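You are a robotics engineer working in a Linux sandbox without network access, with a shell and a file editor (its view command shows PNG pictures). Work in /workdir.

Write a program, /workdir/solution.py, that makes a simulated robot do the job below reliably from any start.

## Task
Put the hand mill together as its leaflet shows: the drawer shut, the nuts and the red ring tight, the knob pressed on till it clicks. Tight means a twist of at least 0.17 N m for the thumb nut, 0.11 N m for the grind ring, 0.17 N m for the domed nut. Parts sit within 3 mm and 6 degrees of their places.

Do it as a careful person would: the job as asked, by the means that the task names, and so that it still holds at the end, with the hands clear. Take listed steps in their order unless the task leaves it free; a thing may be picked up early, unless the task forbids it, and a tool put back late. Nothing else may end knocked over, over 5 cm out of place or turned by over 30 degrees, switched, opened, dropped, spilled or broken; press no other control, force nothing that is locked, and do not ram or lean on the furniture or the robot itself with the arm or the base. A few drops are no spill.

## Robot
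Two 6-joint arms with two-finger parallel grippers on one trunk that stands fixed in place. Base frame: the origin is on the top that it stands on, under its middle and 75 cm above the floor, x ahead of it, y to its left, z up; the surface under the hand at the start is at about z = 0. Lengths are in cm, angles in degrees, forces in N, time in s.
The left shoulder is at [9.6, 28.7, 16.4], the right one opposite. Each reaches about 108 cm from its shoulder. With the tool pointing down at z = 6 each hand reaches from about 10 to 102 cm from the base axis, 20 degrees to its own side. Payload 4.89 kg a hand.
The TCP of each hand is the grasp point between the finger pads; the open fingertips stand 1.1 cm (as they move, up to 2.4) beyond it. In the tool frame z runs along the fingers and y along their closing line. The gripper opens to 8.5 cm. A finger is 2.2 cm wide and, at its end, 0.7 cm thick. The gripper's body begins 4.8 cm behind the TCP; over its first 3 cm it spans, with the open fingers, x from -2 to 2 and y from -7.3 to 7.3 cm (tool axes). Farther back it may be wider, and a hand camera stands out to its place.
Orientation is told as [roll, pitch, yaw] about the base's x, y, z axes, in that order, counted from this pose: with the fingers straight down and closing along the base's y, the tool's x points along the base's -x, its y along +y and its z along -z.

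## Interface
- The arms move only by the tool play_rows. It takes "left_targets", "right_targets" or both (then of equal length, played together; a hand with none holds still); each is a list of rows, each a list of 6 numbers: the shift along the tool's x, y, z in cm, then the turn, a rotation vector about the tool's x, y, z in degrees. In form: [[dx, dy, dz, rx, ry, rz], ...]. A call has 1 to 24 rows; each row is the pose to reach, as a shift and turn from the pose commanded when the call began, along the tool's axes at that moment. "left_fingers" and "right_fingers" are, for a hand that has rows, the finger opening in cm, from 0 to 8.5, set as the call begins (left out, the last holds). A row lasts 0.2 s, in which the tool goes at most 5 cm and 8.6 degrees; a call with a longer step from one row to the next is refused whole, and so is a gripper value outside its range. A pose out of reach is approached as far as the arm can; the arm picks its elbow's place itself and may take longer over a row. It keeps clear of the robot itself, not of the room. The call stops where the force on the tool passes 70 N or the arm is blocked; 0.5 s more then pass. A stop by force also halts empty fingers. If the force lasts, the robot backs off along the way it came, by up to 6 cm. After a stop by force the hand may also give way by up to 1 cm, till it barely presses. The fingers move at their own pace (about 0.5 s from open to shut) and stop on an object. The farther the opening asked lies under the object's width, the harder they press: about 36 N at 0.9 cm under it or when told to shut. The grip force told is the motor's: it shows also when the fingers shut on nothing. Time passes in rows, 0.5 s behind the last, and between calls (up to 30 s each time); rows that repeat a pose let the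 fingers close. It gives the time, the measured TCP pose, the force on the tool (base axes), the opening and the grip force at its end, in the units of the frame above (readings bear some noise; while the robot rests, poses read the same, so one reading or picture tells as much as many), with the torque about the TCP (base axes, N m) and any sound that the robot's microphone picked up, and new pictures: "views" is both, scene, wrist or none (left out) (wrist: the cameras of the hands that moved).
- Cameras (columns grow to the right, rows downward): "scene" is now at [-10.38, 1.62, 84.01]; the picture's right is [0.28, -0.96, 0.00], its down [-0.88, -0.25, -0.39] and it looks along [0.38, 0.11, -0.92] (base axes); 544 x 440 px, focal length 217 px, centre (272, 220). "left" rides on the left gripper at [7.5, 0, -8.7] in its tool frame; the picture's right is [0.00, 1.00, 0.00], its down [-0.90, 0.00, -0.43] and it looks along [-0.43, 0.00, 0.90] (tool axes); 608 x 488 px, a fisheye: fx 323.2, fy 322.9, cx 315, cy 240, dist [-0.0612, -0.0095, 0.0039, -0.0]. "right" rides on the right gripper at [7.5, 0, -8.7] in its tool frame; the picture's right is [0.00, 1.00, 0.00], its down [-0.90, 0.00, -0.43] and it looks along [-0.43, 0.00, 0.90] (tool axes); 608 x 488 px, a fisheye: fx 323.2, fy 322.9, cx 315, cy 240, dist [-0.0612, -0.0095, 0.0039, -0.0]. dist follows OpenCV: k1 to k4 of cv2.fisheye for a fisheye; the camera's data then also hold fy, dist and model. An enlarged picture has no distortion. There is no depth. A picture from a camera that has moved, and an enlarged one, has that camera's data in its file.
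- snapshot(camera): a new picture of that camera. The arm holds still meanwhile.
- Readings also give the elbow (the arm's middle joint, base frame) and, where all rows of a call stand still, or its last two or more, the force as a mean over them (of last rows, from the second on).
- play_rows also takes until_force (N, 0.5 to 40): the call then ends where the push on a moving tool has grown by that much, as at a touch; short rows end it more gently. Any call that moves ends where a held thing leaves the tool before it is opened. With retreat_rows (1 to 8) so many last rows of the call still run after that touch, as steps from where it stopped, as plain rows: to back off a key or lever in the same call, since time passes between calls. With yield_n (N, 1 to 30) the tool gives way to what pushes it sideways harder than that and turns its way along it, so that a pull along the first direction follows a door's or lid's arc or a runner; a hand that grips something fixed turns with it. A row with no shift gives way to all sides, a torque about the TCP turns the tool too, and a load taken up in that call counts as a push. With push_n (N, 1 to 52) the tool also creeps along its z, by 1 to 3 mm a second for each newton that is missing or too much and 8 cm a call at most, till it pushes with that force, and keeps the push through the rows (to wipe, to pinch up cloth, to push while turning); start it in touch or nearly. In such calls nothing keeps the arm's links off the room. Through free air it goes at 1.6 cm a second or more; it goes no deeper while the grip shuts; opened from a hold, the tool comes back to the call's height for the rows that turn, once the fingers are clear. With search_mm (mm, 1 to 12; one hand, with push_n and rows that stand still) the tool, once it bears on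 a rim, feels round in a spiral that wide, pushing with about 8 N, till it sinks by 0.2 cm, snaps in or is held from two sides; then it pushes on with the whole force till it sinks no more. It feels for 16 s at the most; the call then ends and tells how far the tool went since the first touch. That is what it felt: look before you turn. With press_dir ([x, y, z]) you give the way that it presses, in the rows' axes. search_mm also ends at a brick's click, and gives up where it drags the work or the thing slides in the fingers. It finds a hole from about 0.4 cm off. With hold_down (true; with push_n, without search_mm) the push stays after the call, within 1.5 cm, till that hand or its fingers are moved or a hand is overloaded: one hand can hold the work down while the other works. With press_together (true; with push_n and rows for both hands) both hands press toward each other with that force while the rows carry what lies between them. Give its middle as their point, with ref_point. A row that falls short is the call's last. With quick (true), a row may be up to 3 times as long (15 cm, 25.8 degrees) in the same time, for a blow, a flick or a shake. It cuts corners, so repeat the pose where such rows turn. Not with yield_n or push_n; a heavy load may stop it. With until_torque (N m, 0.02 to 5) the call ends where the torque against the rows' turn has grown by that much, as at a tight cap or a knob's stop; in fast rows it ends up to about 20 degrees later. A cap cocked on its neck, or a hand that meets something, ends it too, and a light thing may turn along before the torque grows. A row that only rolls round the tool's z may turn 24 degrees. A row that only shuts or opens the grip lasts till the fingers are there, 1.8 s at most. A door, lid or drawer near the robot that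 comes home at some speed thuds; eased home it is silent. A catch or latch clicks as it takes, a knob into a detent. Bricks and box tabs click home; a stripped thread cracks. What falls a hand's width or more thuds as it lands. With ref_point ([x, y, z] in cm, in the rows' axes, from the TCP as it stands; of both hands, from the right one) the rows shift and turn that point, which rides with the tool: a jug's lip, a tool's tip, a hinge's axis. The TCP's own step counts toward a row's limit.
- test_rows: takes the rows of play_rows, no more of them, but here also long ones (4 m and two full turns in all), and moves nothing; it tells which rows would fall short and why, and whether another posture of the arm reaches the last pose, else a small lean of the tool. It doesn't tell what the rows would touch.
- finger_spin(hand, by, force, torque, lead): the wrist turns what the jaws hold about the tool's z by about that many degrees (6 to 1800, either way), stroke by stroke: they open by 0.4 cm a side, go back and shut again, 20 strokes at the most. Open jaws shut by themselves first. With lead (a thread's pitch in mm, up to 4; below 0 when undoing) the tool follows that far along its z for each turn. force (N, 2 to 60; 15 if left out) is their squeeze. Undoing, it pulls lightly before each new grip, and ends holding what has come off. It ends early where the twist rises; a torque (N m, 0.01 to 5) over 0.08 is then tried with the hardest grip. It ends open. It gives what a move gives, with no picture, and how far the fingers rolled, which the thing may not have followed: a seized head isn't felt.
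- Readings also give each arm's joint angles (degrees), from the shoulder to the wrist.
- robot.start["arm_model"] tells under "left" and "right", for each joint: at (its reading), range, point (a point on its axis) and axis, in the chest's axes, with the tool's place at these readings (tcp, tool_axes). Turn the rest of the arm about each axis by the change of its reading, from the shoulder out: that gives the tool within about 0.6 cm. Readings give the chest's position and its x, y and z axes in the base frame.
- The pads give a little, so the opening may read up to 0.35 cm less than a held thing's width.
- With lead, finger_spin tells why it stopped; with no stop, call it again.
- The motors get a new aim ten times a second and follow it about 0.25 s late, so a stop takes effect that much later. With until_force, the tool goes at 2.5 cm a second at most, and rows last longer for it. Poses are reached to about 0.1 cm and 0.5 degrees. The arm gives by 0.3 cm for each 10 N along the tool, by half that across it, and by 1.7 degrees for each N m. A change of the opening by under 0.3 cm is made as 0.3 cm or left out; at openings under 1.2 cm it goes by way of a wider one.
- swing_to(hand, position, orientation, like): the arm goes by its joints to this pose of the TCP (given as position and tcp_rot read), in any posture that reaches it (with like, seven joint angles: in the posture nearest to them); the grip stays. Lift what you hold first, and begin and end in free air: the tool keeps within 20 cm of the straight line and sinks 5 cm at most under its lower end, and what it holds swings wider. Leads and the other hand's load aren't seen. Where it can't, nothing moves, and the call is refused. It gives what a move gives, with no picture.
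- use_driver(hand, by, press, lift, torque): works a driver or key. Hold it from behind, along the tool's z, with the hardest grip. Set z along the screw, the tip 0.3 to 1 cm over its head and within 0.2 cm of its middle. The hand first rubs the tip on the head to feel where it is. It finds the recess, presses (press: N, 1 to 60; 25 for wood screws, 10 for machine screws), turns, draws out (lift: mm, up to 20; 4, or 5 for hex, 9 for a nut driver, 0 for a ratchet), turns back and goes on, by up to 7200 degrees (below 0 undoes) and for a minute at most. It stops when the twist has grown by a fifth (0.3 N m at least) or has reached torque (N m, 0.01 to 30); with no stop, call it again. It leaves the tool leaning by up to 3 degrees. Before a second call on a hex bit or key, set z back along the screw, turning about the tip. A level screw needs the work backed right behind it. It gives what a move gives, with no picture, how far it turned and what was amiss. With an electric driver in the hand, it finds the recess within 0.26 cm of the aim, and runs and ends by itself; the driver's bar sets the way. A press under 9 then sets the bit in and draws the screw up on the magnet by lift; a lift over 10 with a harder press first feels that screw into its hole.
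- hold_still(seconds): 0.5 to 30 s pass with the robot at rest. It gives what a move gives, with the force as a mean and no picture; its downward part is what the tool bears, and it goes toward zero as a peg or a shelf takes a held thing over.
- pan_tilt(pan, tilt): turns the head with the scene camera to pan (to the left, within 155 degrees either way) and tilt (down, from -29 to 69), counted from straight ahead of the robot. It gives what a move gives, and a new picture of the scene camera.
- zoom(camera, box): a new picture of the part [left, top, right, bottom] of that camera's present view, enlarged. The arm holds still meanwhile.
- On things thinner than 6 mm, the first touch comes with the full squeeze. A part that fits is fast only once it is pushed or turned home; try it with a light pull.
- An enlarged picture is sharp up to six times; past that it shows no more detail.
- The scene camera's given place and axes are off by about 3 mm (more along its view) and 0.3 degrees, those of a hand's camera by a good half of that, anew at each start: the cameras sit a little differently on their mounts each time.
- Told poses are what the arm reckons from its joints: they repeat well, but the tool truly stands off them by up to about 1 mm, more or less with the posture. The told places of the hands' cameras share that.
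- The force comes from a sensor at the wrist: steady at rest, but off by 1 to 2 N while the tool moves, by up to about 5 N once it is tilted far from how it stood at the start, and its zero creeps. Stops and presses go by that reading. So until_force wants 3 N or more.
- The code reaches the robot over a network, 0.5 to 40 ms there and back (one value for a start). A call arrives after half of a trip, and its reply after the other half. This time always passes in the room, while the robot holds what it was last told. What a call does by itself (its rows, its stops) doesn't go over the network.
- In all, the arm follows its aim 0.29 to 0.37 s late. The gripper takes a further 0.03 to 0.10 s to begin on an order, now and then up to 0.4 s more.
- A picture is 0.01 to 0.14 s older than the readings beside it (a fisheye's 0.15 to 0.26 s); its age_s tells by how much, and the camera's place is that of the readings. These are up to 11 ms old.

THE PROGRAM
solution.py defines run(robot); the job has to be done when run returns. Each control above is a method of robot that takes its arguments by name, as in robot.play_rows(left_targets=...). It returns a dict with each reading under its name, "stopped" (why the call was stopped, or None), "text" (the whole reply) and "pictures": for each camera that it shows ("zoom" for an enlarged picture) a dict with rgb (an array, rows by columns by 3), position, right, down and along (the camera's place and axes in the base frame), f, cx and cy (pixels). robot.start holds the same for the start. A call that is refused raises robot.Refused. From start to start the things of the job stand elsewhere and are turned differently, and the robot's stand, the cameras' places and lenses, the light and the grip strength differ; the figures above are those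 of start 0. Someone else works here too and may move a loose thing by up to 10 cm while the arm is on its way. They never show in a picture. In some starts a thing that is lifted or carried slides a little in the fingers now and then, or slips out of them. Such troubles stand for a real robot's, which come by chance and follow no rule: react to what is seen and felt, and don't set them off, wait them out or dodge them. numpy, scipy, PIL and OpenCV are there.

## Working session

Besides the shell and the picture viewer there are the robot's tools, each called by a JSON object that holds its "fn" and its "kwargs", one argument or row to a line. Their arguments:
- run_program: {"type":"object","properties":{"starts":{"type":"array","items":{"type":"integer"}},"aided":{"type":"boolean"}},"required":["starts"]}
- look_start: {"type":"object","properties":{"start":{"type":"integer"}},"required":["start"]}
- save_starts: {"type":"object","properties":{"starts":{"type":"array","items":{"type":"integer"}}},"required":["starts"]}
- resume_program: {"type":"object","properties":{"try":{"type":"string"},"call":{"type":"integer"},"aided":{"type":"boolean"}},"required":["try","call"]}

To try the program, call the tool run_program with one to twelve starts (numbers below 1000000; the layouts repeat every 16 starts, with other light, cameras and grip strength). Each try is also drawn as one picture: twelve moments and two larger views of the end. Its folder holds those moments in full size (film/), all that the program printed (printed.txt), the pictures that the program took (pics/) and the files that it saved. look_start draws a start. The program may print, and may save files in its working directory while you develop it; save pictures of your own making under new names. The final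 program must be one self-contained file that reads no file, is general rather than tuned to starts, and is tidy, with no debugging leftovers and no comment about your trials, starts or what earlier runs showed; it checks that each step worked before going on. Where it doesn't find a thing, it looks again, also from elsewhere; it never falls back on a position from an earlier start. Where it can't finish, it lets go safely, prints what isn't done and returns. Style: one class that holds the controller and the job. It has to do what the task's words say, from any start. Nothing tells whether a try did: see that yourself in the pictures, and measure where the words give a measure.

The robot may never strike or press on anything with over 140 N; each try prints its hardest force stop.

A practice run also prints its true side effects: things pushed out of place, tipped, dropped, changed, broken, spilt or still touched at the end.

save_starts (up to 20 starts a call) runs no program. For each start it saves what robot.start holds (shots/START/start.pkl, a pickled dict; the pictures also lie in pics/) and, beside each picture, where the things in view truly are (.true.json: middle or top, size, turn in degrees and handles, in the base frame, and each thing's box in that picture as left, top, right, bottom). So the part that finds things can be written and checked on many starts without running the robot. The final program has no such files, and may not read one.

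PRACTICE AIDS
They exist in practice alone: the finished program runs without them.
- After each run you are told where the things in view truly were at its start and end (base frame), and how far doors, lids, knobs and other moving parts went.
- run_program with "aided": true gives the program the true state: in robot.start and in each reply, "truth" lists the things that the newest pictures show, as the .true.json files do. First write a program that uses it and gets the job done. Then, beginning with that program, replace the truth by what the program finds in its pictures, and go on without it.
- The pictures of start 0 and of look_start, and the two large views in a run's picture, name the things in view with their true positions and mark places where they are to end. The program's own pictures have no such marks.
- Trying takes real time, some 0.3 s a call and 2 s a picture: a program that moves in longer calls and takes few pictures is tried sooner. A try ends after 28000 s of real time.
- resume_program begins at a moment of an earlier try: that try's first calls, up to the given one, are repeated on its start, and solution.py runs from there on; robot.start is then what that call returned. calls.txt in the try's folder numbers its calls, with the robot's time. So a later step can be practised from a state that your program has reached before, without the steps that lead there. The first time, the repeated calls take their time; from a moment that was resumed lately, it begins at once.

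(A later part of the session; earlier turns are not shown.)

```bash
cd /workdir; cat src/25_find*; cat src/30_survey*
```

```text
    # ---------------------------------------------------------------- finding things
    def paint_maps(self, view):
        """How much the pixels of the halved picture look like each paint. Grey ones have to stand out as well."""
        if "paints" not in view.layers:
            image = cv2.resize(view.rgb, None, fx=0.5, fy=0.5, interpolation=cv2.INTER_AREA)
            logs = np.log((image + 2.0) / (view.grey + 2)).astype(np.float32)
            colours = np.dstack([-np.diff(logs), logs.mean(-1)])
            window = int(np.clip(2 * view.f[0] / view.pose[2, 3], 4, 90)) * 2 + 1
            change = logs - np.log((cv2.medianBlur(image, window) + 2.0) / (view.grey + 2))
            fine = cv2.GaussianBlur(np.log(view.rgb.mean(-1, dtype=np.float32) + 2), (0, 0), max(window / 70, 0.7))
            specks = cv2.morphologyEx(fine, cv2.MORPH_TOPHAT, np.ones((window // 6 * 2 + 1,) * 2))
            specks = cv2.GaussianBlur(np.clip(specks - 0.05, 0, 0.4), (0, 0), window / 14)[::2, ::2]
            marks = {"steel": ramp(specks, 0, 0.08), "ivory": ramp(specks, 0, 0.08),
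                     "white": ramp(change[..., 2], 0.1, 0.4), "black": ramp(-change.mean(-1), 0.05, 0.25)}
            maps = [np.exp(-0.5 * (((colours - row[:3]) / row[3:]) ** 2).sum(-1)) * marks.get(paint, 1)
                    for paint, row in PAINTS.items()]
            view.layers["paints"] = np.array([cv2.GaussianBlur(one, (0, 0), 0.8) for one in maps], np.float16)
        return view.layers["paints"]

    def open_map(self, view, name, top):
        """Which pixels of the halved picture show neither the robot nor a known thing, but for the top searched."""
        size = self.paint_maps(view).shape[:0:-1]
        pixels = np.stack(np.meshgrid(*(np.arange(3, 2 * length, 6) for length in size)), -1)
        points, eye = at_height(view, pixels, 0).reshape(-1, 3), view.pose[:3, 3]
        if "robot" not in view.layers:
            view.layers["robot"] = ~behind(view.balls, points, eye, 0.3) & (unit(points - eye) @ view.pose[:3, 2] > 0.6)
        if top == "case":
            points = at_height(view, pixels, DECK).reshape(-1, 3)
        screens = [(form, pose, 0.5) for form, pose, _ in [*self.screens(name, top), *view.held.values()]]
        shown = view.layers["robot"] & self.unscreened(eye, points, view.balls[:0], screens)
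        return np.pad(cv2.resize(shown.reshape(pixels.shape[:2]).astype(np.uint8), size), 1)

    def resemblance(self, probes, poses, views, masks, picks=slice(None)):
        """For each pose: how much better the colours suit the thing on it than round it."""
        points, normals, paints, on = (rows[picks] for rows in vars(probes).values())
        sums = np.zeros((2, len(poses), len(points)))
        for view, mask in zip(views, masks):
            toward = view.pose[:3, 3] - poses[:, :3, 3]
            near = np.flatnonzero(unit(toward) @ view.pose[:3, 2] < -0.4)
            turns, toward = poses[near, :3, :3], toward[near]
            pixels = project(view, points @ turns.transpose(0, 2, 1) + poses[near, None, :3, 3]) / 2
            u, v = np.clip(pixels + 1, 0, np.array(mask.shape[::-1]) - 1).astype(int).transpose(2, 0, 1)
            sharp = np.minimum(view.f[0] / np.linalg.norm(toward, axis=1, keepdims=True) / 8, 1)
            weights = mask[v, u] * ramp((unit(toward)[:, None] @ turns)[:, 0] @ normals.T, -0.1, 0.3) * sharp
            sums[0, near] += weights * np.pad(self.paint_maps(view), ((0, 0), (1, 1), (1, 1)))[paints, v, u]
            sums[1, near] += weights
        inside, outside = (sums[0][:, part].sum(1) / (sums[1][:, part].sum(1) + 0.2 * part.sum() + 1e-6)
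                           for part in (on, ~on))
        return inside - outside

    def support(self, points, top, margin=0.0):
        """The height of what these points lie over: the board or the case, grown by the margin, or else the table."""
        if top not in self.things:
            return np.zeros(np.shape(points)[:-1])
        local = carry(inverse(self.things[top].pose), points)
        return TOPS[top] * (np.abs(local[..., :2]) < SHAPES[top].corners.max(0)[:2] + margin).all(-1)

    def likelihood(self, places):
        """Places behind the leaflets' row or toward the neighbour's work count for less."""
        if "leaflet" not in self.things:
            return 1.0
        return 0.55 ** np.add(places[:, 0] > self.foot() + 1, places[:, 1] < self.right_edge, dtype=float)

    def guesses(self, name, views, places, top):
        """The poses on these places that suit the colours best, with their scores."""
        kind = kind_of(name)
        tilt, size = tilts_of(kind)[0], SHAPES[kind].size
        probes, masks = probes_of(kind, tilt), [self.open_map(view, name, top) for view in views]
        places = places + np.outer(self.support(places, top) * (size < 8), Z)
        places = places[self.unscreened(1000 * Z, places + 0.5 * Z, MAST[:1], self.screens(name))]
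        yaws = [0] if kind == "leaflet" or kind in BANDS and not any(tilt) else range(0, 360, 12)

        def lying(yaw):
            return resting(kind, tilt, yaw) + np.pad(places[:, :, None], ((0, 0), (0, 1), (3, 0)))
        radii = np.linalg.norm(carry(resting(kind, tilt), probes.points)[:, :2], axis=1)
        rough = self.resemblance(probes, lying(0), views, masks, np.argsort(radii + 99 * ~probes.on)[:8])
        places = places[np.argsort(-rough * self.likelihood(places))[:4000 // len(yaws) + 500]]
        poses = np.vstack([lying(yaw) for yaw in yaws])
        middles, found = np.tile(places, (len(yaws), 1)), []
        scores = self.resemblance(probes, poses, views, masks) * self.likelihood(middles)
        while len(found) < 8 and scores.max() > max([0.03, *(0.3 * score for score, _ in found)]):
            best = scores.argmax()
            found.append((scores[best], poses[best]))
            scores[np.linalg.norm(middles - middles[best], axis=1) < size + 0.5] = 0
        return found

    def agreement(self, form, pose, views, screens, blur, shifts=np.zeros((1, 3))):
        """For each shift of the pose: how much of the shape's outline runs along edges in the views."""
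        total = np.zeros(len(shifts))
        for view in views:
            points, steps = self.outline(form, pose, view, screens)
            if len(points) < 4:
                continue
            pixels = project(view, points)
            moves = (project(view, points + 0.01 * np.eye(3)[:, None]) - pixels) / 0.01
            scale = np.linalg.norm(moves) / (2 * len(points)) ** 0.5
            level = int(scale > 25)
            key = "edges", level, max(round(blur * scale / 2 ** level), 0.6)
            if key not in view.layers:
                image = self.layer(view, level)
                slope = cv2.Sobel(image, -1, 1, 0) + 1j * cv2.Sobel(image, -1, 0, 1)
                slope /= image.mean(-1, keepdims=True) + 0.3
                grain = (slope ** 2).sum(-1) / ((np.abs(slope) ** 2).sum(-1) + 0.2 ** 2)
                view.layers[key] = cv2.GaussianBlur(np.dstack([grain.real, grain.imag]), (0, 0), key[2])
            along = (project(view, points + steps) - pixels) @ [1, 1j] / scale
            across = -along ** 2 / (np.abs(along) + 1e-9)
            grain = sample(view.layers[key], (pixels + np.tensordot(shifts, moves, 1)) / 2 ** level)
            total += grain[..., 0] @ across.real + grain[..., 1] @ across.imag - 0.15 * np.abs(along).sum()
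        return total / len(views) / (2 * np.pi * form.size)

    def likeliest(self, form, poses, views, screens, blur, shifts=np.zeros((1, 3)), count=1):
        """Of these poses, each with any of the shifts, those whose outlines run best along the edges."""
        scores = np.array([self.agreement(form, pose, views, screens, blur, shifts) for pose in poses])
        return [shifted(poses[k], shifts[scores[k].argmax()]) for k in np.argsort(-scores.max(1))[:count]]

    def candidates(self, name, views, middles, span, top="board"):
        """Poses within the span of the middles where the thing may lie, the likeliest first."""
        kind, ranked = kind_of(name), []
        form, middles = SHAPES[kind], np.array(middles)
        places = grid_round((middles.min(0) + middles.max(0)) / 2, np.ptp(middles, axis=0) / 2 + span,
                            np.clip(form.size / 5, 0.4, 1))
        reaches = np.multiply((1, 0.6, 0.4, 0.3), np.interp(form.size, (2.5, 4.5, 11), (0.7, 1.3, 2)))
        for score, pose in self.guesses(name, views, places, top):
            give = (1, 1, 0.02, 0.1, 0.1, 0 if kind in BANDS and form.size < 5 else 8)
            pose, share = self.fit(form, pose, views, give, reaches, self.screens(name), about=form.middle)
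            ranked.append((share * score ** 0.5, pose))
        self.say("candidates", name, *[f"{show(pose)} {rank:.2f}" for rank, pose in sorted(ranked, key=lambda one: -one[0])[:4]])
        return [pose for _, pose in sorted(ranked, key=lambda one: -one[0])]

    def postures(self, kind, guess, top):
        """The ways in which a thing may lie at the guess, in groups of one tilt, and whether that tilt is loose."""
        place = carry(guess, SHAPES[kind].middle)
        if kind == "spindle" and tilt_of(guess) < 10:
            yield [guess], False
            return
        heights = {float(self.support(place, top, margin)) for margin in (-1.5, 1.0)}
        for tilt, height in itertools.product(tilts_of(kind), heights):
            loose = any(tilt) if kind == "crank" else kind != "spindle" and np.linalg.norm(tilt) % 180 > 1
            groups = ([range(0, 360, 12 if loose else 360)] if kind in BANDS and kind != "spindle" else
                      yaw_of(guess) + np.add.outer(np.arange(0, 360, 90), (-5, -2, 0, 2, 5)))
            for yaws in groups:
                yield [resting(kind, tilt, yaw, (*place[:2], height)) for yaw in yaws], loose

    def tumbled(self, name, views, middle, span, *hints):
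        """Poses of any tilt in which a part may lean on others, within the span of the middle, with their scores.
        They are drawn at random, bred by their colours, and then fitted to the edges."""
        form, probes, screens = SHAPES[kind_of(name)], probes_of(kind_of(name)), self.screens(name)
        masks = [self.open_map(view, name, "case") for view in views]
        centre = np.average(form.skin[:, :3], 0, form.skin[:, 6])

        def scored(places, turns):
            poses = np.tile(np.eye(4), (len(places), 1, 1))
            poses[:, :3, :3], poses[:, :3, 3] = turns.as_matrix(), places - turns.apply(centre)
            lowest = (poses[:, 2, :3] @ load_balls(kind_of(name))[:, :3].T).min(1) + poses[:, 2, 3]
            astray = np.abs(lowest - np.clip(lowest, 0, 2 + 1.5 * self.support(places, "case", form.size)))
            return poses, self.resemblance(probes, poses, views, masks) - astray / 10
        places, turns = middle + self.random.uniform(-1, 1, (20000, 3)) * span, Rotation.random(20000, self.random)
        best = np.argsort(-scored(places, turns)[1])
        best = best[np.sort(np.unique((places[best] / np.max(span) * 5).round(), axis=0, return_index=True)[1])[:100]]
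        for scatter in np.geomspace(1, 0.15, 9):
            parents = np.repeat(best, 24)
            steps = self.random.normal(0, scatter, (len(parents), 6)) * (np.arange(len(parents)) % 24 > 0)[:, None]
            places = places[parents] + 1.3 * steps[:, :3]
            turns = Rotation.from_rotvec(0.5 * steps[:, 3:]) * turns[parents]
            poses, scores = scored(places, turns)
            best = scores.reshape(-1, 24).argmax(1) + np.arange(0, len(parents), 24)
        starts, found = [*hints, *poses[best[np.argsort(-scores[best])[:70]]]], []
        reaches = np.geomspace(min(form.size / 6, 1.2), 0.07, 6)
        for stage in range(5):
            for pose in starts:
                pose, share = self.fit(form, pose, views, (1, 1, 1, 15, 15, 15), reaches, screens, about=centre)
                if carry(pose, form.corners)[:, 2].min() > -0.4:
                    found.append((self.agreement(form, pose, views, screens, 0)[0] * share / 0.55, pose))
            found.sort(key=lambda one: -one[0])
            if stage % 2:
                changes = [frame(centre, turn) for turn in Rotation.create_group("O").as_matrix()]
            else:
                changes = [frame(centre + 0.6 * reaches[0] * step[:3], 12 * step[3:])
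                           for step in self.random.normal(size=(20, 6))]
            starts = [pose @ change @ frame(-centre) for _, pose in found[:2] for change in changes]
        return found[:10]

    def propped(self, name, pose):
        """Whether a round part lies on the table on a side that it can rest on, or has a known thing to lean on."""
        kind, points = kind_of(name), carry(pose, SHAPES[kind_of(name)].cloud)
        return (any(abs(tilt_of(pose) - side) < 8 for side in sides_of(kind)) and points[:, 2].min() < 0.2
                or self.obstacles([name]).query(points)[0].min() < 0.45)

    def lacks_bore(self, pose, view):
        """Whether the view is bright where it should look into the dark bore in a part's underside."""
        slant = angle(-pose[:3, 2], view.pose[:3, 3] - pose[:3, 3])
        return 20 < slant < 60 and sample(self.layer(view, 0), project(view, pose[None, None, :3, 3])).mean() > 0.6

    def recognise(self, name, views, guess):
        """How the thing near the guess lies, from close views: its pose, how well edges and colours bear
        that out, and its lead over any other way to lie."""
        kind, screens, found = kind_of(name), self.screens(name), []
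        form, top = SHAPES[kind], "case" if guess[2, 3] > DECK / 2 else "board"
        for poses, loose in self.postures(kind, guess, top):
            shifts = np.vstack([grid_round((0, 0), 1.2 + form.size / 9, 0.1) + up * Z for up in (0, 0.2)[:1 + loose]])
            spin = 0 if kind in BANDS and not loose else 5
            give = (0.3, 0.3, 0.3, 10, 10, spin) if loose else (0.3, 0.3, 0.02, 0.1, 0.1, spin)
            for pose in self.likeliest(form, poses, views, screens, 0.04, shifts, 3 if len(poses) > 5 else 1):
                pose, _ = self.fit(form, pose, views, give, (0.15, 0.1, 0.1, 0.07, 0.06), screens, about=form.middle)
                score = self.agreement(form, pose, views, screens, 0)[0] * (0.88 if loose or tilt_of(pose) > 5 else 1)
                if loose and kind in BANDS and not self.propped(name, pose):
                    score *= 0.75
                lean = abs(wrap(tilt_of(pose), 180)) if loose else 90
                if kind in ("dome", "knob"):
                    score *= 0.75 ** sum(self.lacks_bore(pose, view) for view in views) * (0.85 if lean < 25 else 1)
                if kind not in BANDS or lean > 12:
                    found.append((score, tidied(kind, pose)))
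        if self.failures and form.size > 3 and max(score for score, _ in found) < 0.8 * CLARITY[name]:
            found += [(score, tidied(kind, pose))
                      for score, pose in self.tumbled(name, views, carry(guess, form.middle), form.size / 2, guess)]
        score, pose = max(found, key=lambda one: one[0])
        axis = 0 if kind in ("drawer", "crank") else 2
        rivals = [other for other, rival in found if angle(rival[:3, axis], pose[:3, axis]) > 20]
        probes = probes_of(kind, max(tilts_of(kind), key=lambda tilt: frame(turn=tilt)[2, :3] @ pose[2, :3]))
        colour = self.resemblance(probes, pose[None], views, [self.open_map(view, name, top) for view in views])[0]
        if kind == "spindle" and tilt_of(pose) < 10:
            colour = 0.4
        return Record(pose=pose, credit=score / CLARITY[name] * max(colour, 0) ** 0.25,
                      score=score / CLARITY[name], colour=colour,  # dev
                      lead=1 - max(rivals, default=0) / max(score, 0.01))

    # ---------------------------------------------------------------- the survey of the table
    def foot(self):
        """The x at which the leaflet stands on the table."""
        leaflet = self.things["leaflet"]
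        return carry(leaflet.pose, leaflet.form.corners)[:, 0].min()

    def fence(self):
        """Walls to keep off: the room's, the row in which the leaflets stand, and a lid over the neighbour's work.
        The last two give way where a part has been seen."""
        foot = self.foot()
        places = np.vstack([carry(thing.pose, thing.form.corners)
                            for name, thing in self.things.items() if name != "leaflet"])
        self.right_edge = min(self.right_edge, self.things["board"].pose[1, 3] - 17, places[:, 1].min() - 5)
        ys = np.arange(-70.0, 110)
        ys = ys[(np.abs(ys - self.things["leaflet"].pose[1, 3]) > 21)
                & (np.abs(ys - places[places[:, 0] > foot - 0.5 - self.failures, 1:2]) > 10).all(0)]
        self.walls = np.array([(foot + 0.55 * z, y, z) for y in ys for z in range(28)]
                              + [(foot + 20, y, z) for y in range(-60, 100, 3) for z in range(0, 90, 3)]
                              + [(x, -54, z) for x in range(-20, 80, 3) for z in range(0, 90, 3)]
                              + [(foot - back, self.right_edge - y, 12.5) for back in range(5, 36) for y in range(14)])
        self.walls = self.walls[np.linalg.norm(self.walls - SHOULDER, axis=1) > 24]

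    def overview(self, pan, tilt):
        """Whole pictures of the head and of both parked hands."""
        for hand in HANDS:
            self.park(hand)
        self.lens["scene"] = self.view_of("scene", self.call("pan_tilt", pan=pan, tilt=tilt)["pictures"]["scene"])
        return [self.lens["scene"], *(self.picture(hand) for hand in HANDS)]

    def find_workplace(self):
        """Finds the case, the board and the leaflet, and checks both hands' cameras on the case."""
        areas = {"case": ((32, 15), (34, 45)), "board": ((32, 0), (34, 45)), "leaflet": ((62, 15), (18, 30))}
        views = []
        for pan, tilt in ((15, 66), (40, 55), (-10, 55)):
            views += self.overview(pan, tilt)
            self.things = {}
            for name, (middle, span) in areas.items():
                if poses := self.candidates(name, views, [middle], span):
                    self.things[name] = new_thing(name, poses[0])
                    self.trace("wide", self.things[name], views, poses[0], 0)
            if set(areas) <= set(self.things):
                self.fence()
                for hand in HANDS:
                    self.calibrate(hand)
                pose = self.things["case"].pose
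                self.move_case(max(pose, pose @ frame(turn=180 * Z), key=self.openness))
                return
        raise RuntimeError(f"not found: {', '.join(set(areas) - set(self.things))}")

    def inspect(self, name, guess):
        """Looks at the guess closely from two sides, and from more while it is in doubt how the thing lies."""
        form, views, found = SHAPES[kind_of(name)], [], None
        while len(views) < 4 and (len(views) < 2 or found.credit > 0.36 and (found.lead < 0.16 or found.credit < 0.48)):
            hands = [views[0].camera] if views else HANDS
            view = self.look(carry(guess, form.corners), 21 + form.size, [name], views, hands)
            if view is None:
                break
            views.append(view)
            if len(views) > 1:
                found = self.recognise(name, views, guess)
                self.judge(name, views, guess, found)
        return found

    def find(self, name, guesses):
        """Inspects the guesses till one of them clearly is the thing, or takes the best that is good enough.
        Places where it clearly was not come last."""
        best, empty = None, self.empty.setdefault(name, [])
        for guess in sorted(guesses, key=lambda guess: sum(gap(guess, other)[0] < 1.2 for other in empty))[:4]:
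            found = self.inspect(name, guess)
            if not found or found.credit < 0.25:
                empty.append(guess)
            elif found.credit > (best.credit if best else 0.42):
                best = found
                if best.credit > 0.5:
                    break
        if best:
            self.things[name] = new_thing(name, best.pose)
            self.fence()

    def spindle_stand(self, views):
        """Where the spindle stands in the board. That also tells which way the board lies."""
        board = self.things["board"]
        give, reaches = (1, 1, 0.02, 0.05, 0.05, 3), (1.2, 0.8, 0.5, 0.3, 0.2)
        pose, _ = self.fit(board.form, board.pose, views, give, reaches, self.screens("board"))
        poses = [flat(pose), flat(pose) @ frame(turn=180 * Z)]
        scores = [self.agreement(SHAPES["spindle"], pose @ SPINDLE_STAND, views, self.screens("spindle"), 0.1,
                                 grid_round((0, 0), 0.5, 0.1)).max() for pose in poses]
        self.say("stands", show(pose), np.array(scores))
        board.pose = poses[np.argmax(scores)]
        return board.pose @ SPINDLE_STAND

    def search_table(self):
        """Searches the whole workplace for all parts that are not known, if need be from two sides."""
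        corner, span = np.array([self.foot(), self.things["board"].pose[1, 3]]), (14.5, 16)
        middles = corner + [(-37.5, -9), (-8.5, -9), (-8.5, 22.5), (-8.5, 54), (-37.5, 54), (-37.5, 22.5)]
        others = [[self.lens["scene"]] for _ in middles]
        for _ in range(2):
            if set(CLARITY) <= set(self.things):
                return
            views = []
            for middle, earlier in zip(middles, others):
                if view := self.look(grid_round(middle, span, 4.8) + Z, 36, others=earlier):
                    views.append(view)
                    earlier[:] = [view]
            self.keep("tiles", views)
            if "spindle" not in self.things:
                self.find("spindle", [self.spindle_stand(views)])
            for name in CLARITY:
                if name not in self.things:
                    self.find(name, self.candidates(name, views, middles, np.add(span, 4)))

    def forget(self, thing):
        """Notes that a thing is no longer sure to be where it was."""
        self.last_seen[thing.name] = thing.pose[:2, 3]
        if thing.name != "case":
            del self.things[thing.name]

    def look_round(self, points, near, without=()):
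        """Pictures of the points from three sides."""
        views = []
        for _ in range(3):
            views += filter(None, [self.look(points, near, without, views)])
        return views

    def carve(self, places, views):
        """Points of the unknown things on these places: columns, as high as every view has edges all round them."""
        space = places[:, None] + np.outer(np.arange(0.7, 12, 0.7), Z)
        filled, looks = np.ones(space.shape[:2], bool), 0
        for view in views:
            grey = np.log(view.rgb.mean(-1, dtype=np.float32) + 8)
            edges = np.abs(cv2.GaussianBlur(grey, (0, 0), 1.2) - cv2.GaussianBlur(grey, (0, 0), 2.3))
            edges = (edges > 6 * np.median(edges)) * cv2.resize(self.open_map(view, None, None), grey.shape[::-1])
            scale = view.f[0] / np.linalg.norm(view.pose[:3, 3] - places.mean(0))
            near = cv2.distanceTransform(1 - edges, cv2.DIST_L2, 3) < 2.8 * scale
            depth = cv2.distanceTransform(near.astype(np.uint8), cv2.DIST_L2, 3) / scale
            seen = self.in_sight(view, space.reshape(-1, 3), []).reshape(filled.shape)
            filled, looks = filled & (~seen | (sample(depth, project(view, space)) > 2.3)), looks + seen
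        return space[np.logical_and.accumulate(filled & (looks > 1), 1)]

    def survey_neighbour(self, thing):
        """If the part has strayed to the neighbour's work, looks what stands there."""
        edge = self.things["board"].pose[1, 3] - 17
        if thing.pose[1, 3] < edge:
            places = grid_round((self.foot() - 18, edge - 9), (16, 10), 0.7)
            self.clutter = self.carve(places, self.look_round(places[::23] + 3 * Z, 36))
            self.keep("clutter", [], clutter=self.clutter)

    def search_seat(self, name, place):
        """Looks whether the part is in its stand still, or has fallen into its place on the mill."""
        stand = self.things["board"].pose @ SPINDLE_STAND
        if name == "spindle" and np.linalg.norm(stand[:2, 3] - place) < 2:
            self.find(name, [stand])
        if name in PLACES and np.linalg.norm((self.things["case"].pose @ self.seats(name)[0])[:2, 3] - place) < 4:
            self.sits(name, 0.52)

    def loose_parts(self, place, reach):
        """The parts that lie on the table and come within this reach of the place, the nearest first."""
        gaps = {name: np.linalg.norm(carry(thing.pose, thing.form.cloud)[:, :2] - place, axis=1).min()
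                for name, thing in self.things.items() if name in CLARITY and not thing.fitted and thing.grip is None}
        return [self.things[name] for name in sorted(gaps, key=gaps.get) if gaps[name] < reach]

    def search_round(self, name, place):
        """Searches round the place, where the board and other parts may have been moved as well."""
        views = self.look_round(grid_round(place, 14.5, 4.8) + Z, 36)
        self.keep("round " + name, views, name=name, middle=place, truth=getattr(self, "truth", None))
        give, reaches = (0.3, 0.3, 0.02, 0.1, 0.1, 2), (0.8, 0.5, 0.3, 0.2)
        for thing in (self.things["board"], *self.loose_parts(place, 12)):
            pose, share = self.fit(thing.form, thing.pose, views, give, reaches, self.screens(thing.name))
            self.say("still there", thing.name, show(pose), f"{share:.2f}")
            if thing.name == "board" and share > 0.6:
                thing.pose = flat(pose)
            elif thing.name != "board" and share < 0.33:
                self.forget(thing)
                self.search_views(thing.name, views, place)
                self.things.setdefault(thing.name, thing)
        self.search_views(name, views, place)

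    def search_views(self, name, views, place):
        """Searches these views of the place, where a large part may also have come to lean on others."""
        guesses = self.candidates(name, views, [place], 18.5)
        if SHAPES[kind_of(name)].size > 3:
            for score, pose in self.tumbled(name, views, (*place, 7), (14, 14, 7))[:1]:
                self.say("tumbled", name, show(pose), score / CLARITY[name], self.nearest_truth(kind_of(name), pose))
                guesses.insert(0 if score > 0.45 * CLARITY[name] else 2, pose)
        self.find(name, guesses)

    def search_deck(self, name, place):
        """Looks whether the part has fallen onto the case, if that is near the place."""
        case = self.things["case"].pose
        if np.linalg.norm(case[:2, 3] - place) < 25:
            views = self.look_round(carry(case, grid_round((0, 0), 6.5, 3.2) + DECK * Z), 25, ["case"])
            self.find(name, self.candidates(name, views, [case[:2, 3]], 8, "case"))

    def located(self, name):
        """The part; if it is not known, it is searched for, first where it was last seen."""
        for search in (self.search_seat, self.search_round, self.search_deck):
            if name not in self.things and name in self.last_seen:
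                search(name, self.last_seen[name])
        if name not in self.things:
            self.search_table()
        if name not in self.things:
            raise RuntimeError(f"the {name} is nowhere to be seen")
        return self.things[name]
```

```bash
cd /workdir; ls runs | tail -15; grep -n "trying again\|STEP\|Stopped" runs/066_start176/log.txt | cut -c1-260 | tail -32; cat dev/e15.py; cat dev/e8.py; cat dev/tail.py | head -150
```

```text
063_start2013
064_start171
065_start162
066_start174
066_start175
066_start176
066_start177
066_start178
066_start179
066_start180
066_start181
066_start182
066_start183
066_start184
066_start188
1:#0 0s/0 STEP 0 find the workplace
14:#36 90s/63 STEP 1 find the parts
43:#125 359s/416 STEP 2 make room
45:#125 359s/520 STEP 3 put the drawer in
53:#146 434s/568 STEP 4 shut the drawer
59:#156 450s/581 STEP 5 put the spindle in
69:#176 480s/607 STEP 6 put the cone in
80:#199 529s/641 STEP 7 put the burr in
91:#221 577s/688 STEP 8 put the hopper in
124:trying again: the hopper does not go onto its place
126:trying again: the left hand did not arrive: None
128:trying again: the left hand did not arrive: None
130:trying again: the left hand did not arrive: None
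132:trying again: the left hand did not arrive: None
134:trying again: the left hand did not arrive: None
136:trying again: the left hand did not arrive: None
137:Stopped because the left hand did not arrive: None. Not done: put the hopper in; put the bridge in; screw the first nut tight; screw the second nut tight; screw the ring tight; put the spring on; put the collar on; put the crank on; screw the domed nut tig
139:trying again: the left hand did not arrive: None
141:trying again: the left hand did not arrive: None
143:trying again: the left hand did not arrive: None
145:trying again: the left hand did not arrive: None
147:trying again: the left hand did not arrive: None
149:trying again: the left hand did not arrive: None
151:trying again: the left hand did not arrive: None

def run(robot):
    if robot.start["time_s"] > 1000:
        b = revive(robot, "063_start162/state_16.pkl"); b.first, b.last = 16, 16
        b.forget(b.things["dome"]); b.last_seen["dome"] = np.array([27.5, -2.2])
        for h in HANDS: b.aim[h] = b.tool(h)
    else:
        b = revive(robot, "063_start171/state_7.pkl"); b.first, b.last = 7, 8
    logged(b)
def run(robot): logged(Dev(robot))


# ======================= development only
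import sys, os, pickle, json, time, traceback
sys.path.insert(0, "/workdir/dev")
np.set_printoptions(suppress=True, linewidth=200, precision=2)
KIND = {"mill case": "case", "grounds drawer": "drawer", "mill spindle": "spindle", "cone burr": "cone", "ring burr": "burr", "bean hopper": "hopper", "bearing bridge": "bridge", "mill spring": "spring", "mill crank": "crank", "thumb nut": "nut", "grind ring": "ring", "domed nut": "dome", "crank knob": "knob", "spring collar": "collar", "mill parts board": "board"}
def truth_pose(t):
    k = KIND[t["name"]]; yaw = t["yaw"]
    p = frame(turn=yaw * Z); p[:3, 3] = np.array(t["centre"]) - p[:3, :3] @ SHAPES[k].middle
    p[2, 3] = t["foot_top_z"][0]
    return p
def show(pose):
    return f"[{pose[0,3]:.2f} {pose[1,3]:.2f} {pose[2,3]:.2f} y{yaw_of(pose):.1f} t{angle(pose[:3,2],Z):.1f}]"
class Dev(MillBuilder):
    count = 0; shots = 0; t0 = time.time()
    def call(self, control, **a):
        r = MillBuilder.call(self, control, **a); self.count += 1
        if "truth" in r and r.get("pictures"): self.truth = r["truth"]
        if r["stopped"] and "as was asked" not in r["stopped"]: print("  STOP", self.count, control, r["stopped"][:200])
        for l in r["text"].splitlines():
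            if l.startswith("heard") or "out of reach" in l or "short" in l: print("  NOTE", self.count, l[:200])
        return r
    def say(self, *a): print(f"#{self.count} {self.now['time_s']:.0f}s/{time.time()-self.t0:.0f}", *a, flush=True)
    def brief(self, h, tag=""):
        r = self.now
        extra = [l for l in r["text"].split("\n") if not l.startswith(("left_", "right_", "chest", "head", "time_s")) and "joints allow" not in l]
        self.say(tag, r[h + "_position"], r[h + "_tcp_rot"], "F", r[h + "_ft_force"], "T", r[h + "_ft_torque"], "o", r[h + "_opening"], r[h + "_grasp_force"], *extra)
    def draw(self, view, items, tag):
        im = (255 * np.clip(view.rgb / 255 * 1.2, 0, 1) ** .8).astype(np.uint8)
        for form, pose, screens in items:
            P, _ = self.outline(form, pose, view, screens)
            for u, v in project(view, P) - .5: cv2.circle(im, (int(u * 16), int(v * 16)), 18, (0, 255, 0), -1, cv2.LINE_AA, 4)
        self.shots += 1; os.makedirs("dbg", exist_ok=True)
        cv2.imwrite(f"dbg/{self.shots:03d}_{self.count}_{tag.replace(' ', '_')}.jpg", im[:, :, ::-1])
    def trace(self, tag, thing, views, pose, share, before=None, axes=np.eye(4), form=None):
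        before = thing.pose if before is None else before
        self.say(tag, thing.name, show(pose), f"share {share:.2f} moved", (pose[:3, 3] - before[:3, 3]) @ axes[:3, :3], turn_of(pose @ inverse(before)) @ axes[:3, :3], self.nearest_truth(thing.kind, pose))
        for v in views: self.draw(v, [(form or thing.form, pose, self.screens(thing.name))], tag + " " + thing.name)
        self.keep(tag + " " + thing.name, views, name=thing.name, pose=pose, before=before, truth=getattr(self, "truth", None))
    def tell(self, *names, camera="scene"):
        self.call("snapshot", camera=camera)
        for t in self.truth:
            if KIND.get(t["name"]) in names: print("     truth", KIND[t["name"]], t["centre"], t["yaw"], t["tilt"], t["foot_top_z"])
    def seed(self, start):
        T = json.load(open(f"/workdir/dev/truth/{start % 16}.json")); walls = []
        for t in T:
            k = KIND.get(t["name"])
            if k:
                n = k if k != "nut" else "second nut" if "first nut" in self.things else "first nut"
                self.things[n] = new_thing(n, truth_pose(t))
            if t["name"] == "hand mill leaflet": self.things["leaflet"] = new_thing("leaflet", resting("leaflet", tilts_of("leaflet")[0], t["yaw"] + 90, (t["centre"][0] - 2.0, t["centre"][1], 0)))
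        self.fence()
    def keep(self, tag, views, **more):
        self.shots += 1; os.makedirs("dbg", exist_ok=True)
        if KEEP: pickle.dump(dict(tag=tag, views=[Record(**{**vars(v), "layers": {}}) for v in views], things={n: t.pose for n, t in self.things.items() if t.grip is None}, **more), open(f"dbg/{self.shots:03d}_{tag.replace(' ', '_')}.pkl", "wb"))
    def nearest_truth(self, kind, pose):
        c = carry(pose, SHAPES[kind].middle); T = [t for t in getattr(self, "truth", []) if KIND.get(t["name"]) == kind]
        if not T: return ""
        t = min(T, key=lambda t: np.linalg.norm(t["centre"] - c)); return f"| true err {np.array(t['centre']) - c} yaw {t['yaw']:.0f} tilt {t['tilt']}"
    def judge(self, name, views, guess, f):
        self.say("judge", name, len(views), views[0].camera[0], show(f.pose), f"score {f.score:.2f} lead {f.lead:.2f} colour {f.colour:.2f}", self.nearest_truth(kind_of(name), f.pose))
        for v in views[-2 if len(views) == 2 else -1:]: self.draw(v, [(SHAPES[kind_of(name)], f.pose, self.screens(name))], "judge " + name)
        self.keep("judge " + name, views, name=name, guess=guess, found=f, truth=getattr(self, "truth", None))
    first = 0; last = 99
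    def skip(self, number, what):
        if not self.first <= number <= self.last: return True
        self.save(str(number)); self.say("STEP", number, what)
    def save(self, tag):
        state = {k: v for k, v in self.__dict__.items() if k not in ("robot", "now", "truth", "first", "last", "t0")}; state["lens"] = {k: Record(**{**vars(v), "layers": {}}) for k, v in self.lens.items()}
        pickle.dump(state, open(f"state_{tag}.pkl", "wb"))
    def restore(self, path):
        self.__dict__.update(pickle.load(open("/workdir/runs/" + path, "rb")))
        if "rest" in self.__dict__: self.parked = {h: drawn_back(h, p) for h, p in self.__dict__.pop("rest").items()}
        self.__dict__.setdefault("empty", {}); self.__dict__.setdefault("clutter", np.zeros((0, 3))); self.__dict__.setdefault("stops", {h: [] for h in HANDS})
        for t in self.things.values(): t.form = SHAPES[t.kind]
        for h in HANDS: self.aim[h] = between(self.tool(h), self.aim[h], 1.0) if gap(self.tool(h), self.aim[h])[0] < .15 else self.tool(h)
def revive(robot, path, cls=None):
    if "pictures" not in robot.start or len(robot.start["pictures"]) < 3: robot.start["pictures"] = {}
    if "left_position" not in robot.start: robot.start.update(robot.hold_still(seconds=0.5)); robot.start["pictures"] = {}
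    b = (cls or Dev)(robot); b.restore(path); return b
def which(robot):
    T = [t for t in robot.start["truth"] if t["name"] in KIND]
    for s in range(16):
        U = json.load(open(f"/workdir/dev/truth/{s}.json"))
        if all(any(u["name"] == t["name"] and np.abs(np.subtract(u["centre"], t["centre"])).max() < .35 for u in U) for t in T): return s
KEEP = True
class Stress(Dev):
    """opens the fingers on purpose in the first travel, to exercise the recovery"""
    doom = None; rate = 0.33; dropped = None
    def take(self, thing, plan):
        if self.dropped is None:
            self.dropped = set(); self.dice = np.random.default_rng(int(abs(self.lens["scene"].f[0]) * 1000))
        Dev.take(self, thing, plan)
        if thing.name != "case" and thing.name not in self.dropped and self.dice.random() < self.rate:
            self.dropped.add(thing.name); self.doom = self.dice.integers(2, 20)
    def play(self, hand, poses, fingers=None, **options):
        if self.doom and self.load[hand] and len(poses) > 5:
            k, self.doom = min(self.doom, len(poses) - 3), None
            Dev.play(self, hand, poses[:k], fingers)
            self.say("DROP", self.load[hand].name, k, len(poses), show(self.tool(hand) @ self.load[hand].grip))
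            Dev.play(self, hand, poses[k:k + 3], self.opening(hand) + 0.9)
            self.set_fingers(hand, 0)
            return "dropped on purpose"
        return Dev.play(self, hand, poses, fingers, **options)
def logged(b):
    out, sys.stdout = sys.stdout, open("log.txt", "w")
    try: b.build()
    except Exception: traceback.print_exc(file=sys.stdout)
    b.say("END"); sys.stdout.close(); sys.stdout = out
    print("".join(l[:110].rstrip() + "\n" for l in open("log.txt") if l.startswith(("trying", "Stopped", "The hand", "Traceback")) or "Error" in l)[-900:])
```

```bash
cd /workdir; cat src/00_head.py | sed -n 1,267p | cut -c1-160 | head -140; cat /tmp/r184.py
```

```text
"""Assembles the hand mill: drawer, spindle, burrs, hopper, bridge, nuts, ring, spring, collar, crank, knob.

Every thing is modelled as a few convex solids. The same solids are matched to the edges in the
pictures, tell what hides what, and keep the arms clear. Lengths are in cm, angles in degrees.
"""
import functools
import itertools
from types import SimpleNamespace as Record

import cv2
import numpy as np
from scipy.spatial import ConvexHull, cKDTree
from scipy.spatial.transform import Rotation

X, Y, Z = np.eye(3)
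HANDS = ("left", "right")
inverse = np.linalg.inv


# ------------------------------------------------------------------ poses and cameras
def unit(v):
    v = np.asarray(v, float)
    return v / (np.linalg.norm(v, axis=-1, keepdims=True) + 1e-12)


def dot(a, b):
    return np.einsum("...i,...i->...", a, b)


def frame(place=(0, 0, 0), turn=(0, 0, 0)):
    """A 4 x 4 pose from a place and a rotation vector or matrix."""
    pose = np.eye(4)
    pose[:3, 3] = place
    pose[:3, :3] = turn if np.ndim(turn) == 2 else Rotation.from_rotvec(turn, degrees=True).as_matrix()
    return pose


def carry(pose, points):
    return np.asarray(points, float) @ pose[:3, :3].T + pose[:3, 3]


def shifted(pose, by):
    return frame(by) @ pose


def turned(pose, turn, about):
    return frame(about, turn) @ frame(-np.asarray(about, float)) @ pose


def turn_of(pose):
    return Rotation.from_matrix(pose[:3, :3]).as_rotvec(degrees=True)


def between(start, end, share):
    step = inverse(start) @ end
    return start @ frame(share * step[:3, 3], share * turn_of(step))


def gap(one, two):
    """How far two poses are apart, in cm and in degrees."""
    step = inverse(one) @ two
    return np.linalg.norm(step[:3, 3]), np.linalg.norm(turn_of(step))


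def line(start, end, step=4.0, turn=7.0):
    count = int(np.divide(gap(start, end), (step, turn)).max()) + 1
    return np.array([between(start, end, (k + 1) / count) for k in range(count)])


def yaw_of(pose):
    return np.degrees(np.arctan2(pose[1, 0], pose[0, 0]))


def flat(pose, height=0.0):
    """The pose set level at this height."""
    return frame((*pose[:2, 3], height), yaw_of(pose) * Z)


def angle(a, b):
    return np.degrees(np.arccos(np.clip(dot(unit(a), unit(b)), -1, 1)))


def wrap(degrees, period=360):
    return (degrees + period / 2) % period - period / 2


def heading(degrees):
    a = np.radians(degrees)
    return np.stack([np.cos(a), np.sin(a), np.zeros_like(a)], -1)


def hand_pose(place, yaw, lean=0.0):
    """The tool pointing down, its camera behind it as seen along yaw, leant about the closing line."""
    return frame(place, yaw * Z) @ frame(turn=(180 + lean) * Y)


def project(view, points):
    q = (points - view.pose[:3, 3]) @ view.pose[:3, :3]
    if view.dist is None:
        gain = 1 / np.maximum(q[..., 2], 1e-3)
    else:
        r = np.hypot(q[..., 0], q[..., 1]) + 1e-9
        t = np.arctan2(r, q[..., 2])
        gain = t * np.polyval([*view.dist[::-1], 1], np.minimum(t, 1.3) ** 2) / r
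    return view.centre + view.f * q[..., :2] * gain[..., None]


def sight(view, pixels):
    """Unit rays through these pixels."""
    xy = (np.asarray(pixels, float) - view.centre) / view.f
    r = np.linalg.norm(xy, axis=-1, keepdims=True) + 1e-9
    t = np.arctan(r)
    for _ in range(0 if view.dist is None else 8):
        t = r / np.polyval([*view.dist[::-1], 1], np.minimum(t, 1.3) ** 2)
    return np.concatenate([xy / r * np.sin(t), np.cos(t)], -1) @ view.pose[:3, :3].T


def at_height(view, pixels, z):
    rays, eye = sight(view, pixels), view.pose[:3, 3]
    return eye + rays * ((z - eye[2]) / np.minimum(rays[..., 2:], -1e-3))


def sample(image, pixels):
    pixels = np.asarray(pixels - 0.5, np.float32)
    return cv2.remap(image, pixels[..., 0], pixels[..., 1], cv2.INTER_LINEAR, borderMode=cv2.BORDER_REPLICATE)


def grid_round(middle, span, step):
    """Points on the table within the span of the middle, along x and y."""
    xs, ys = (m + np.arange(-(s // step), s // step + 1) * step for m, s in zip(middle, np.broadcast_to(span, 2)))
    return np.stack(np.meshgrid(xs, ys, [0]), -1).reshape(-1, 3)


def ramp(value, low, high):
    return np.clip((value - low) / (high - low), 0, 1)


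# ------------------------------------------------------------------ solids
def solid(paint, corners, edges, skin, cloud, pose=np.eye(4)):
    """Edge rows: point, step along the edge, normals of both faces, sharp. Skin rows: point, normal, area.
exec(open('/workdir/dev/off.py').read())
b,m=mocked('066_start184/state_4.pkl',8)
case=b.things['case'].pose; print(show(case), b.foot())
def pusher(y,lean,side=90): return hand_pose(carry(case, (0, y, FLOOR + 1.8)), yaw_of(case) + side, lean) @ frame((1.05*np.sign(side), 0, -2.3))
for h in HANDS:
  for side in (90,-90):
    for lean in (-10,-20,-35,-50):
        P=[pusher(y,lean*np.sign(side),side) for y in (-14,-11,-8)]
        j=joints_for(h,P); print(h,side,lean,b.room(h,j,0,b.obstacles(['drawer']),None,b.parked[OTHER[h]].balls), b.room(h,j,0,cKDTree(b.walls),None,b.parked[OTHER[h]].balls),j[0].round())
```

```bash
cd /workdir; sed -n 118,128p runs/066_start176/log.txt | cut -c1-330; cat src/03_arm.py; cat dev/off.py; grep -n "TOPS" src/*
```

```text
#273 673s/777 lowered hopper 0.96 [32.05, 9.9, 13.37] [0.4, 11.9, -89.4] F [2.8, 1.3, 0.4] T [0.04, -0.23, -0.03] o 7.67 28.8
#275 676s/779 lowered hopper 0.93 [32.06, 9.9, 13.34] [0.3, 11.9, -89.5] F [2.4, 1.3, 0.4] T [0.02, -0.2, -0.02] o 7.67 29.2
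#276 693s/799 felt [32.15, 9.66, 13.32] [0.0, 12.0, -90.2] F [-1.0, 2.2, 5.8] T [0.11, -0.01, 0.02] o 7.64 28.3 the left tool went since the first touch: [0.06, -0.21, 0.01]
#278 695s/801 lowered hopper 0.96 [32.07, 9.66, 13.37] [0.1, 12.0, -89.8] F [0.6, 1.4, 0.5] T [0.11, 0.01, 0.0] o 7.64 28.3
#280 697s/804 lowered hopper 0.96 [32.09, 9.66, 13.37] [0.0, 11.9, -89.8] F [-0.1, 0.4, 0.7] T [-0.01, 0.0, -0.01] o 7.64 28.5
#282 699s/806 lowered hopper 0.92 [32.14, 9.66, 13.33] [0.0, 11.9, -89.8] F [-0.2, -0.5, 0.8] T [0.07, -0.01, -0.01] o 7.64 29.3
trying again: the hopper does not go onto its place
  NOTE 288 left hand out of reach, approached as far as the arm can: row 8 (row 8: the arm would meet the robot's body; short by 0.8 cm and 1.0 degrees)
trying again: the left hand did not arrive: None
  NOTE 292 left hand out of reach, approached as far as the arm can: row 1 (row 1: the arm would meet the robot's body; short by 3.0 cm and 2.0 degrees)
trying again: the left hand did not arrive: None
# ------------------------------------------------------------------ the arms, as balls
# The figures are those of the right arm; the left one is its mirror image.
SHOULDER = np.array([6.0, -42.0, 16.4])
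UPPER_ARM, FOREARM, WRIST_SIDE, WRIST_OUT, HAND_LENGTH = 42.5, 39.2, 13.4, 10.0, 24.2
JOINT_RANGE = np.array([[-60, -80, 12, -60, 18, -170], [150, 100, 158, 265, 162, 170]])
SHOULDER_BALLS, UPPER_BALLS = 14, 22
ARM_BERTH = np.outer(np.repeat((0.9, 2.3, 0.5), (29, 14, 18)), (0, 0, 0, 1))  # upper arm, forearm, wrist
BASES = np.array([[6, y, z, r] for y in (-42, 42) for z, r in ((2, 7.7), (8, 6.2), (14, 6.2), (19, 6.2))])
MAST = np.array([[x, 0, z, 4.6 if z < 18 else 3.6] for x, z in np.linspace((1, 1), (-13, 81), 21)])
OTHER = {"left": "right", "right": "left"}
MIRROR = {"left": np.array([1, -1, 1, 1]), "right": np.ones(4)}
HAND_CAMERA = frame((7.535, 0, -8.705), -25.5 * Y) @ frame(turn=90 * Z)


def joints_for(hand, poses, slack=0):
    """The joint angles for these tool poses, elbow up; not a number where there are none within the range."""
    poses = np.asarray(poses) * np.outer(MIRROR[hand], MIRROR[hand])
    x, z = poses[..., :3, 0], poses[..., :3, 2]
    wrist = poses[..., :3, 3] - HAND_LENGTH * z - SHOULDER
    with np.errstate(invalid="ignore"):
        pan = np.arctan2(wrist[..., 1], wrist[..., 0]) - np.arcsin(WRIST_SIDE / np.hypot(wrist[..., 0], wrist[..., 1]))
        ahead, side = heading(np.degrees(pan)), heading(np.degrees(pan) + 90)
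        out = unit(np.cross(z, side))
        end = wrist - WRIST_OUT * out
        far, high = dot(end, ahead), end[..., 2]
        elbow = np.arccos((far ** 2 + high ** 2 - UPPER_ARM ** 2 - FOREARM ** 2) / (2 * UPPER_ARM * FOREARM))
        lift = np.arctan2(far, high) - np.arctan2(FOREARM * np.sin(elbow), UPPER_ARM + FOREARM * np.cos(elbow))
        bend = (lift + elbow + np.arctan2(out[..., 2], dot(out, ahead)) + 1.3) % (2 * np.pi) - 1.3
        roll = np.arctan2(dot(np.cross(x, out), z), -dot(x, out))
        joints = np.degrees(np.stack([pan, lift, elbow, bend, np.arccos(dot(z, side)), roll], -1))
    inside = ((joints > JOINT_RANGE[0] - slack) & (joints < JOINT_RANGE[1] + slack)).all(-1, keepdims=True)
    return np.where(inside, joints, np.nan)


def arm_at(hand, joints):
    """The tool poses at these joint angles, and the arm's balls (x, y, z, radius)."""
    pan, lift, elbow, bend, nod, roll = np.radians(np.moveaxis(joints, -1, 0))[..., None]
    ahead, side = heading(joints[..., 0]), heading(joints[..., 0] + 90)
    upper, lower, out = (np.sin(a) * ahead + np.cos(a) * Z
                         for a in (lift, lift + elbow, lift + elbow - bend + np.pi / 2))
    z = np.sin(nod) * np.cross(side, out) + np.cos(nod) * side
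    x = -np.cos(roll) * out - np.sin(roll) * np.cross(z, out)
    knee = SHOULDER + UPPER_ARM * upper
    end = knee + FOREARM * lower
    wrist = end + WRIST_SIDE * side + WRIST_OUT * out
    poses = np.zeros((*z.shape[:-1], 4, 4))
    poses[..., :3, :], poses[..., 3, 3] = np.stack([x, np.cross(z, x), z, wrist + HAND_LENGTH * z], -1), 1
    limbs = ((SHOULDER + 0 * side, side, 0, 16.5, 6.2), (SHOULDER + 13.8 * side, upper, 3, UPPER_ARM, 5.6),
             (knee, side, 0, 16.5, 6.4), (knee + 0.7 * side, lower, 3, FOREARM, 4.6), (end, side, -2, 13, 4.4),
             (wrist, out, -12.5, 0, 4.4), (wrist, z, -2.5, 9, 4.2))
    balls = []
    for start, way, low, high, radius in limbs:
        centres = start[..., None, :] + np.linspace(low, high, int((high - low) / 3) + 2)[:, None] * way[..., None, :]
        balls.append(np.concatenate([centres, np.full_like(centres[..., :1], radius)], -1))
    return poses * np.outer(MIRROR[hand], MIRROR[hand]), np.concatenate(balls, -2) * MIRROR[hand]


def looking_at(target, far, yaw, lean):
    """The tool's pose that has the target so far off in the middle of its camera's view."""
    return hand_pose(target, yaw, lean) @ frame(-carry(HAND_CAMERA, far * unit([0, -0.08, 1])))


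def fingertip(opening):
    """How far the fingertips stand beyond the TCP at this opening."""
    return np.sqrt(5.714 ** 2 - (opening / 2 - 0.49) ** 2) - 3.2045


def row_of_balls(start, end, radius, xs=(0,)):
    count = int(np.linalg.norm(np.subtract(end, start)) / radius) + 2
    return [[x, y, z, radius] for x in xs for y, z in np.linspace(start, end, count)]


@functools.cache
def gripper_balls(opening):
    pad, tip = opening / 2, fingertip(opening)
    knuckle = np.interp(opening, (0, 4, 8.5), (5.7, 6.3, 6.45)), np.interp(opening, (0, 4, 8.5), (-6.8, -7.9, -9.3))
    half = np.array(
        row_of_balls((pad + 0.35, tip - 0.35), (pad + 0.35, tip - 3.7), 0.35, (-0.75, -0.25, 0.25, 0.75))
        + row_of_balls((pad + 0.8, tip - 1.3), (pad + 0.8, tip - 4.3), 0.65, (-0.3, 0.3))
        + row_of_balls((pad + 0.8, tip - 4.3), (pad + 2.65, tip - 5.2), 0.7, (-0.7, 0.7))
        + row_of_balls((pad + 2.65, tip - 5.2), knuckle, 0.7, (-0.7, 0.7))
        + row_of_balls((pad + 0.8, tip - 4.5), (1.3, -8), 0.7, (-1.3, 0, 1.3))
        + row_of_balls(knuckle, (3, -8.5), 0.8)
        + row_of_balls((0.6, -6), (2.6, -9), 1.2, (-0.9, 0.9)))
    body = (row_of_balls((0, -11.3), (0, -14), 3.9) + row_of_balls((-0.7, -8.7), (0.7, -8.7), 1.4, (-4.1,))
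            + row_of_balls((0, -10.6), (0, -11), 1.9, (-3.8, 4.3, 6.1))
            + row_of_balls((0, -9.7), (0, -10.6), 1.9, (8.1,)))
    return np.vstack([half, half * [1, -1, 1, 1], body])


def placed(poses, balls):
    centres = balls[:, :3] @ np.swapaxes(poses[..., :3, :3], -1, -2) + poses[..., None, :3, 3]
    return np.concatenate([centres, np.broadcast_to(balls[:, 3:], (*centres.shape[:-1], 1))], -1)


def drawn_back(hand, pan):
    """The tool's pose and the arm's balls when it is parked, high and to its own side."""
    pose, arm = arm_at(hand, np.array([pan, -10, 84, 74, 90, pan]))
    return Record(pose=pose, balls=np.vstack([placed(pose, gripper_balls(8.5)), arm]))


def apart(balls, others):
    """The least gap between two sets of balls, for each posture."""
    a, b = balls[..., :3], others[..., :3]
    squares = dot(a, a)[..., :, None] + dot(b, b)[..., None, :] - 2 * a @ np.swapaxes(b, -1, -2)
    return ((np.sqrt(np.abs(squares)) - others[..., None, :, 3]).min(-1) - balls[..., 3]).min(-1)


def covers(balls, points, eye, margin):
    """For each point and ball: whether the ball, grown by the margin, lies between the point and the eye."""
    rays, centres = points - eye, balls[:, :3] - eye
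    lengths = np.linalg.norm(rays, axis=1, keepdims=True)
    along = rays @ centres.T / lengths
    nearest = np.clip(along, 0, lengths)
    return dot(centres, centres) - nearest * (2 * along - nearest) < (balls[:, 3] + margin) ** 2


def behind(balls, points, eye, margin):
    return covers(balls, points, eye, margin).any(1)


def strain(joints):
    """How awkward these postures are."""
    return (((joints - JOINT_RANGE.mean(0)) / np.ptp(JOINT_RANGE, axis=0) * 2) ** 4).sum(-1) * 0.6


def crossing(hand, place):
    """How awkward it is for the hand to reach over to a place on the other's side."""
    return max(place[1] * MIRROR[hand][1], 0) / 80


"""offline access to the program's code"""
import glob,sys; sys.path.insert(0,'/workdir/dev')
exec("".join(open(f).read() for f in sorted(glob.glob('/workdir/src/[0-8]*.py')))+open('/workdir/dev/tail.py').read())
from sheet import sheet
def blank(cls=None):
    b=object.__new__(cls or Dev); b.things={}; b.load=dict.fromkeys(HANDS); b.walls=np.zeros((0,3)); b.clutter=np.zeros((0,3)); b.mount={c:np.eye(4) for c in (*HANDS,'scene')}; b.now={"time_s":0}; b.failures=0; b.random=np.random.default_rng(0); return b
b=blank()
def drawn(view,items,gain=1.25,r=18):
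    im=(255*np.clip(view.rgb/255*gain,0,1)**.8).astype(np.uint8)
    for form,pose in items:
        for u,v in project(view,b.outline(form,pose,view)[0])-.5: cv2.circle(im,(int(u*16),int(v*16)),r,(0,255,0),-1,cv2.LINE_AA,4)
    return im
def mocked(path,start):
    from mock import Mock
    m=Mock(globals(),start); b=Dev(m); d=pickle.load(open('/workdir/runs/'+path,'rb'))
    for h in HANDS: m.put(h,d['aim'][h])
    b.now=m.reply(); b.restore(path); b.keep=b.trace=b.save=lambda *a,**k:None
    return b,m
src/05_things.py:5:TOPS = {"board": BOARD_TOP, "case": DECK}
src/25_find.py:56:        return TOPS[top] * (np.abs(local[..., :2]) < SHAPES[top].corners.max(0)[:2] + margin).all(-1)
```

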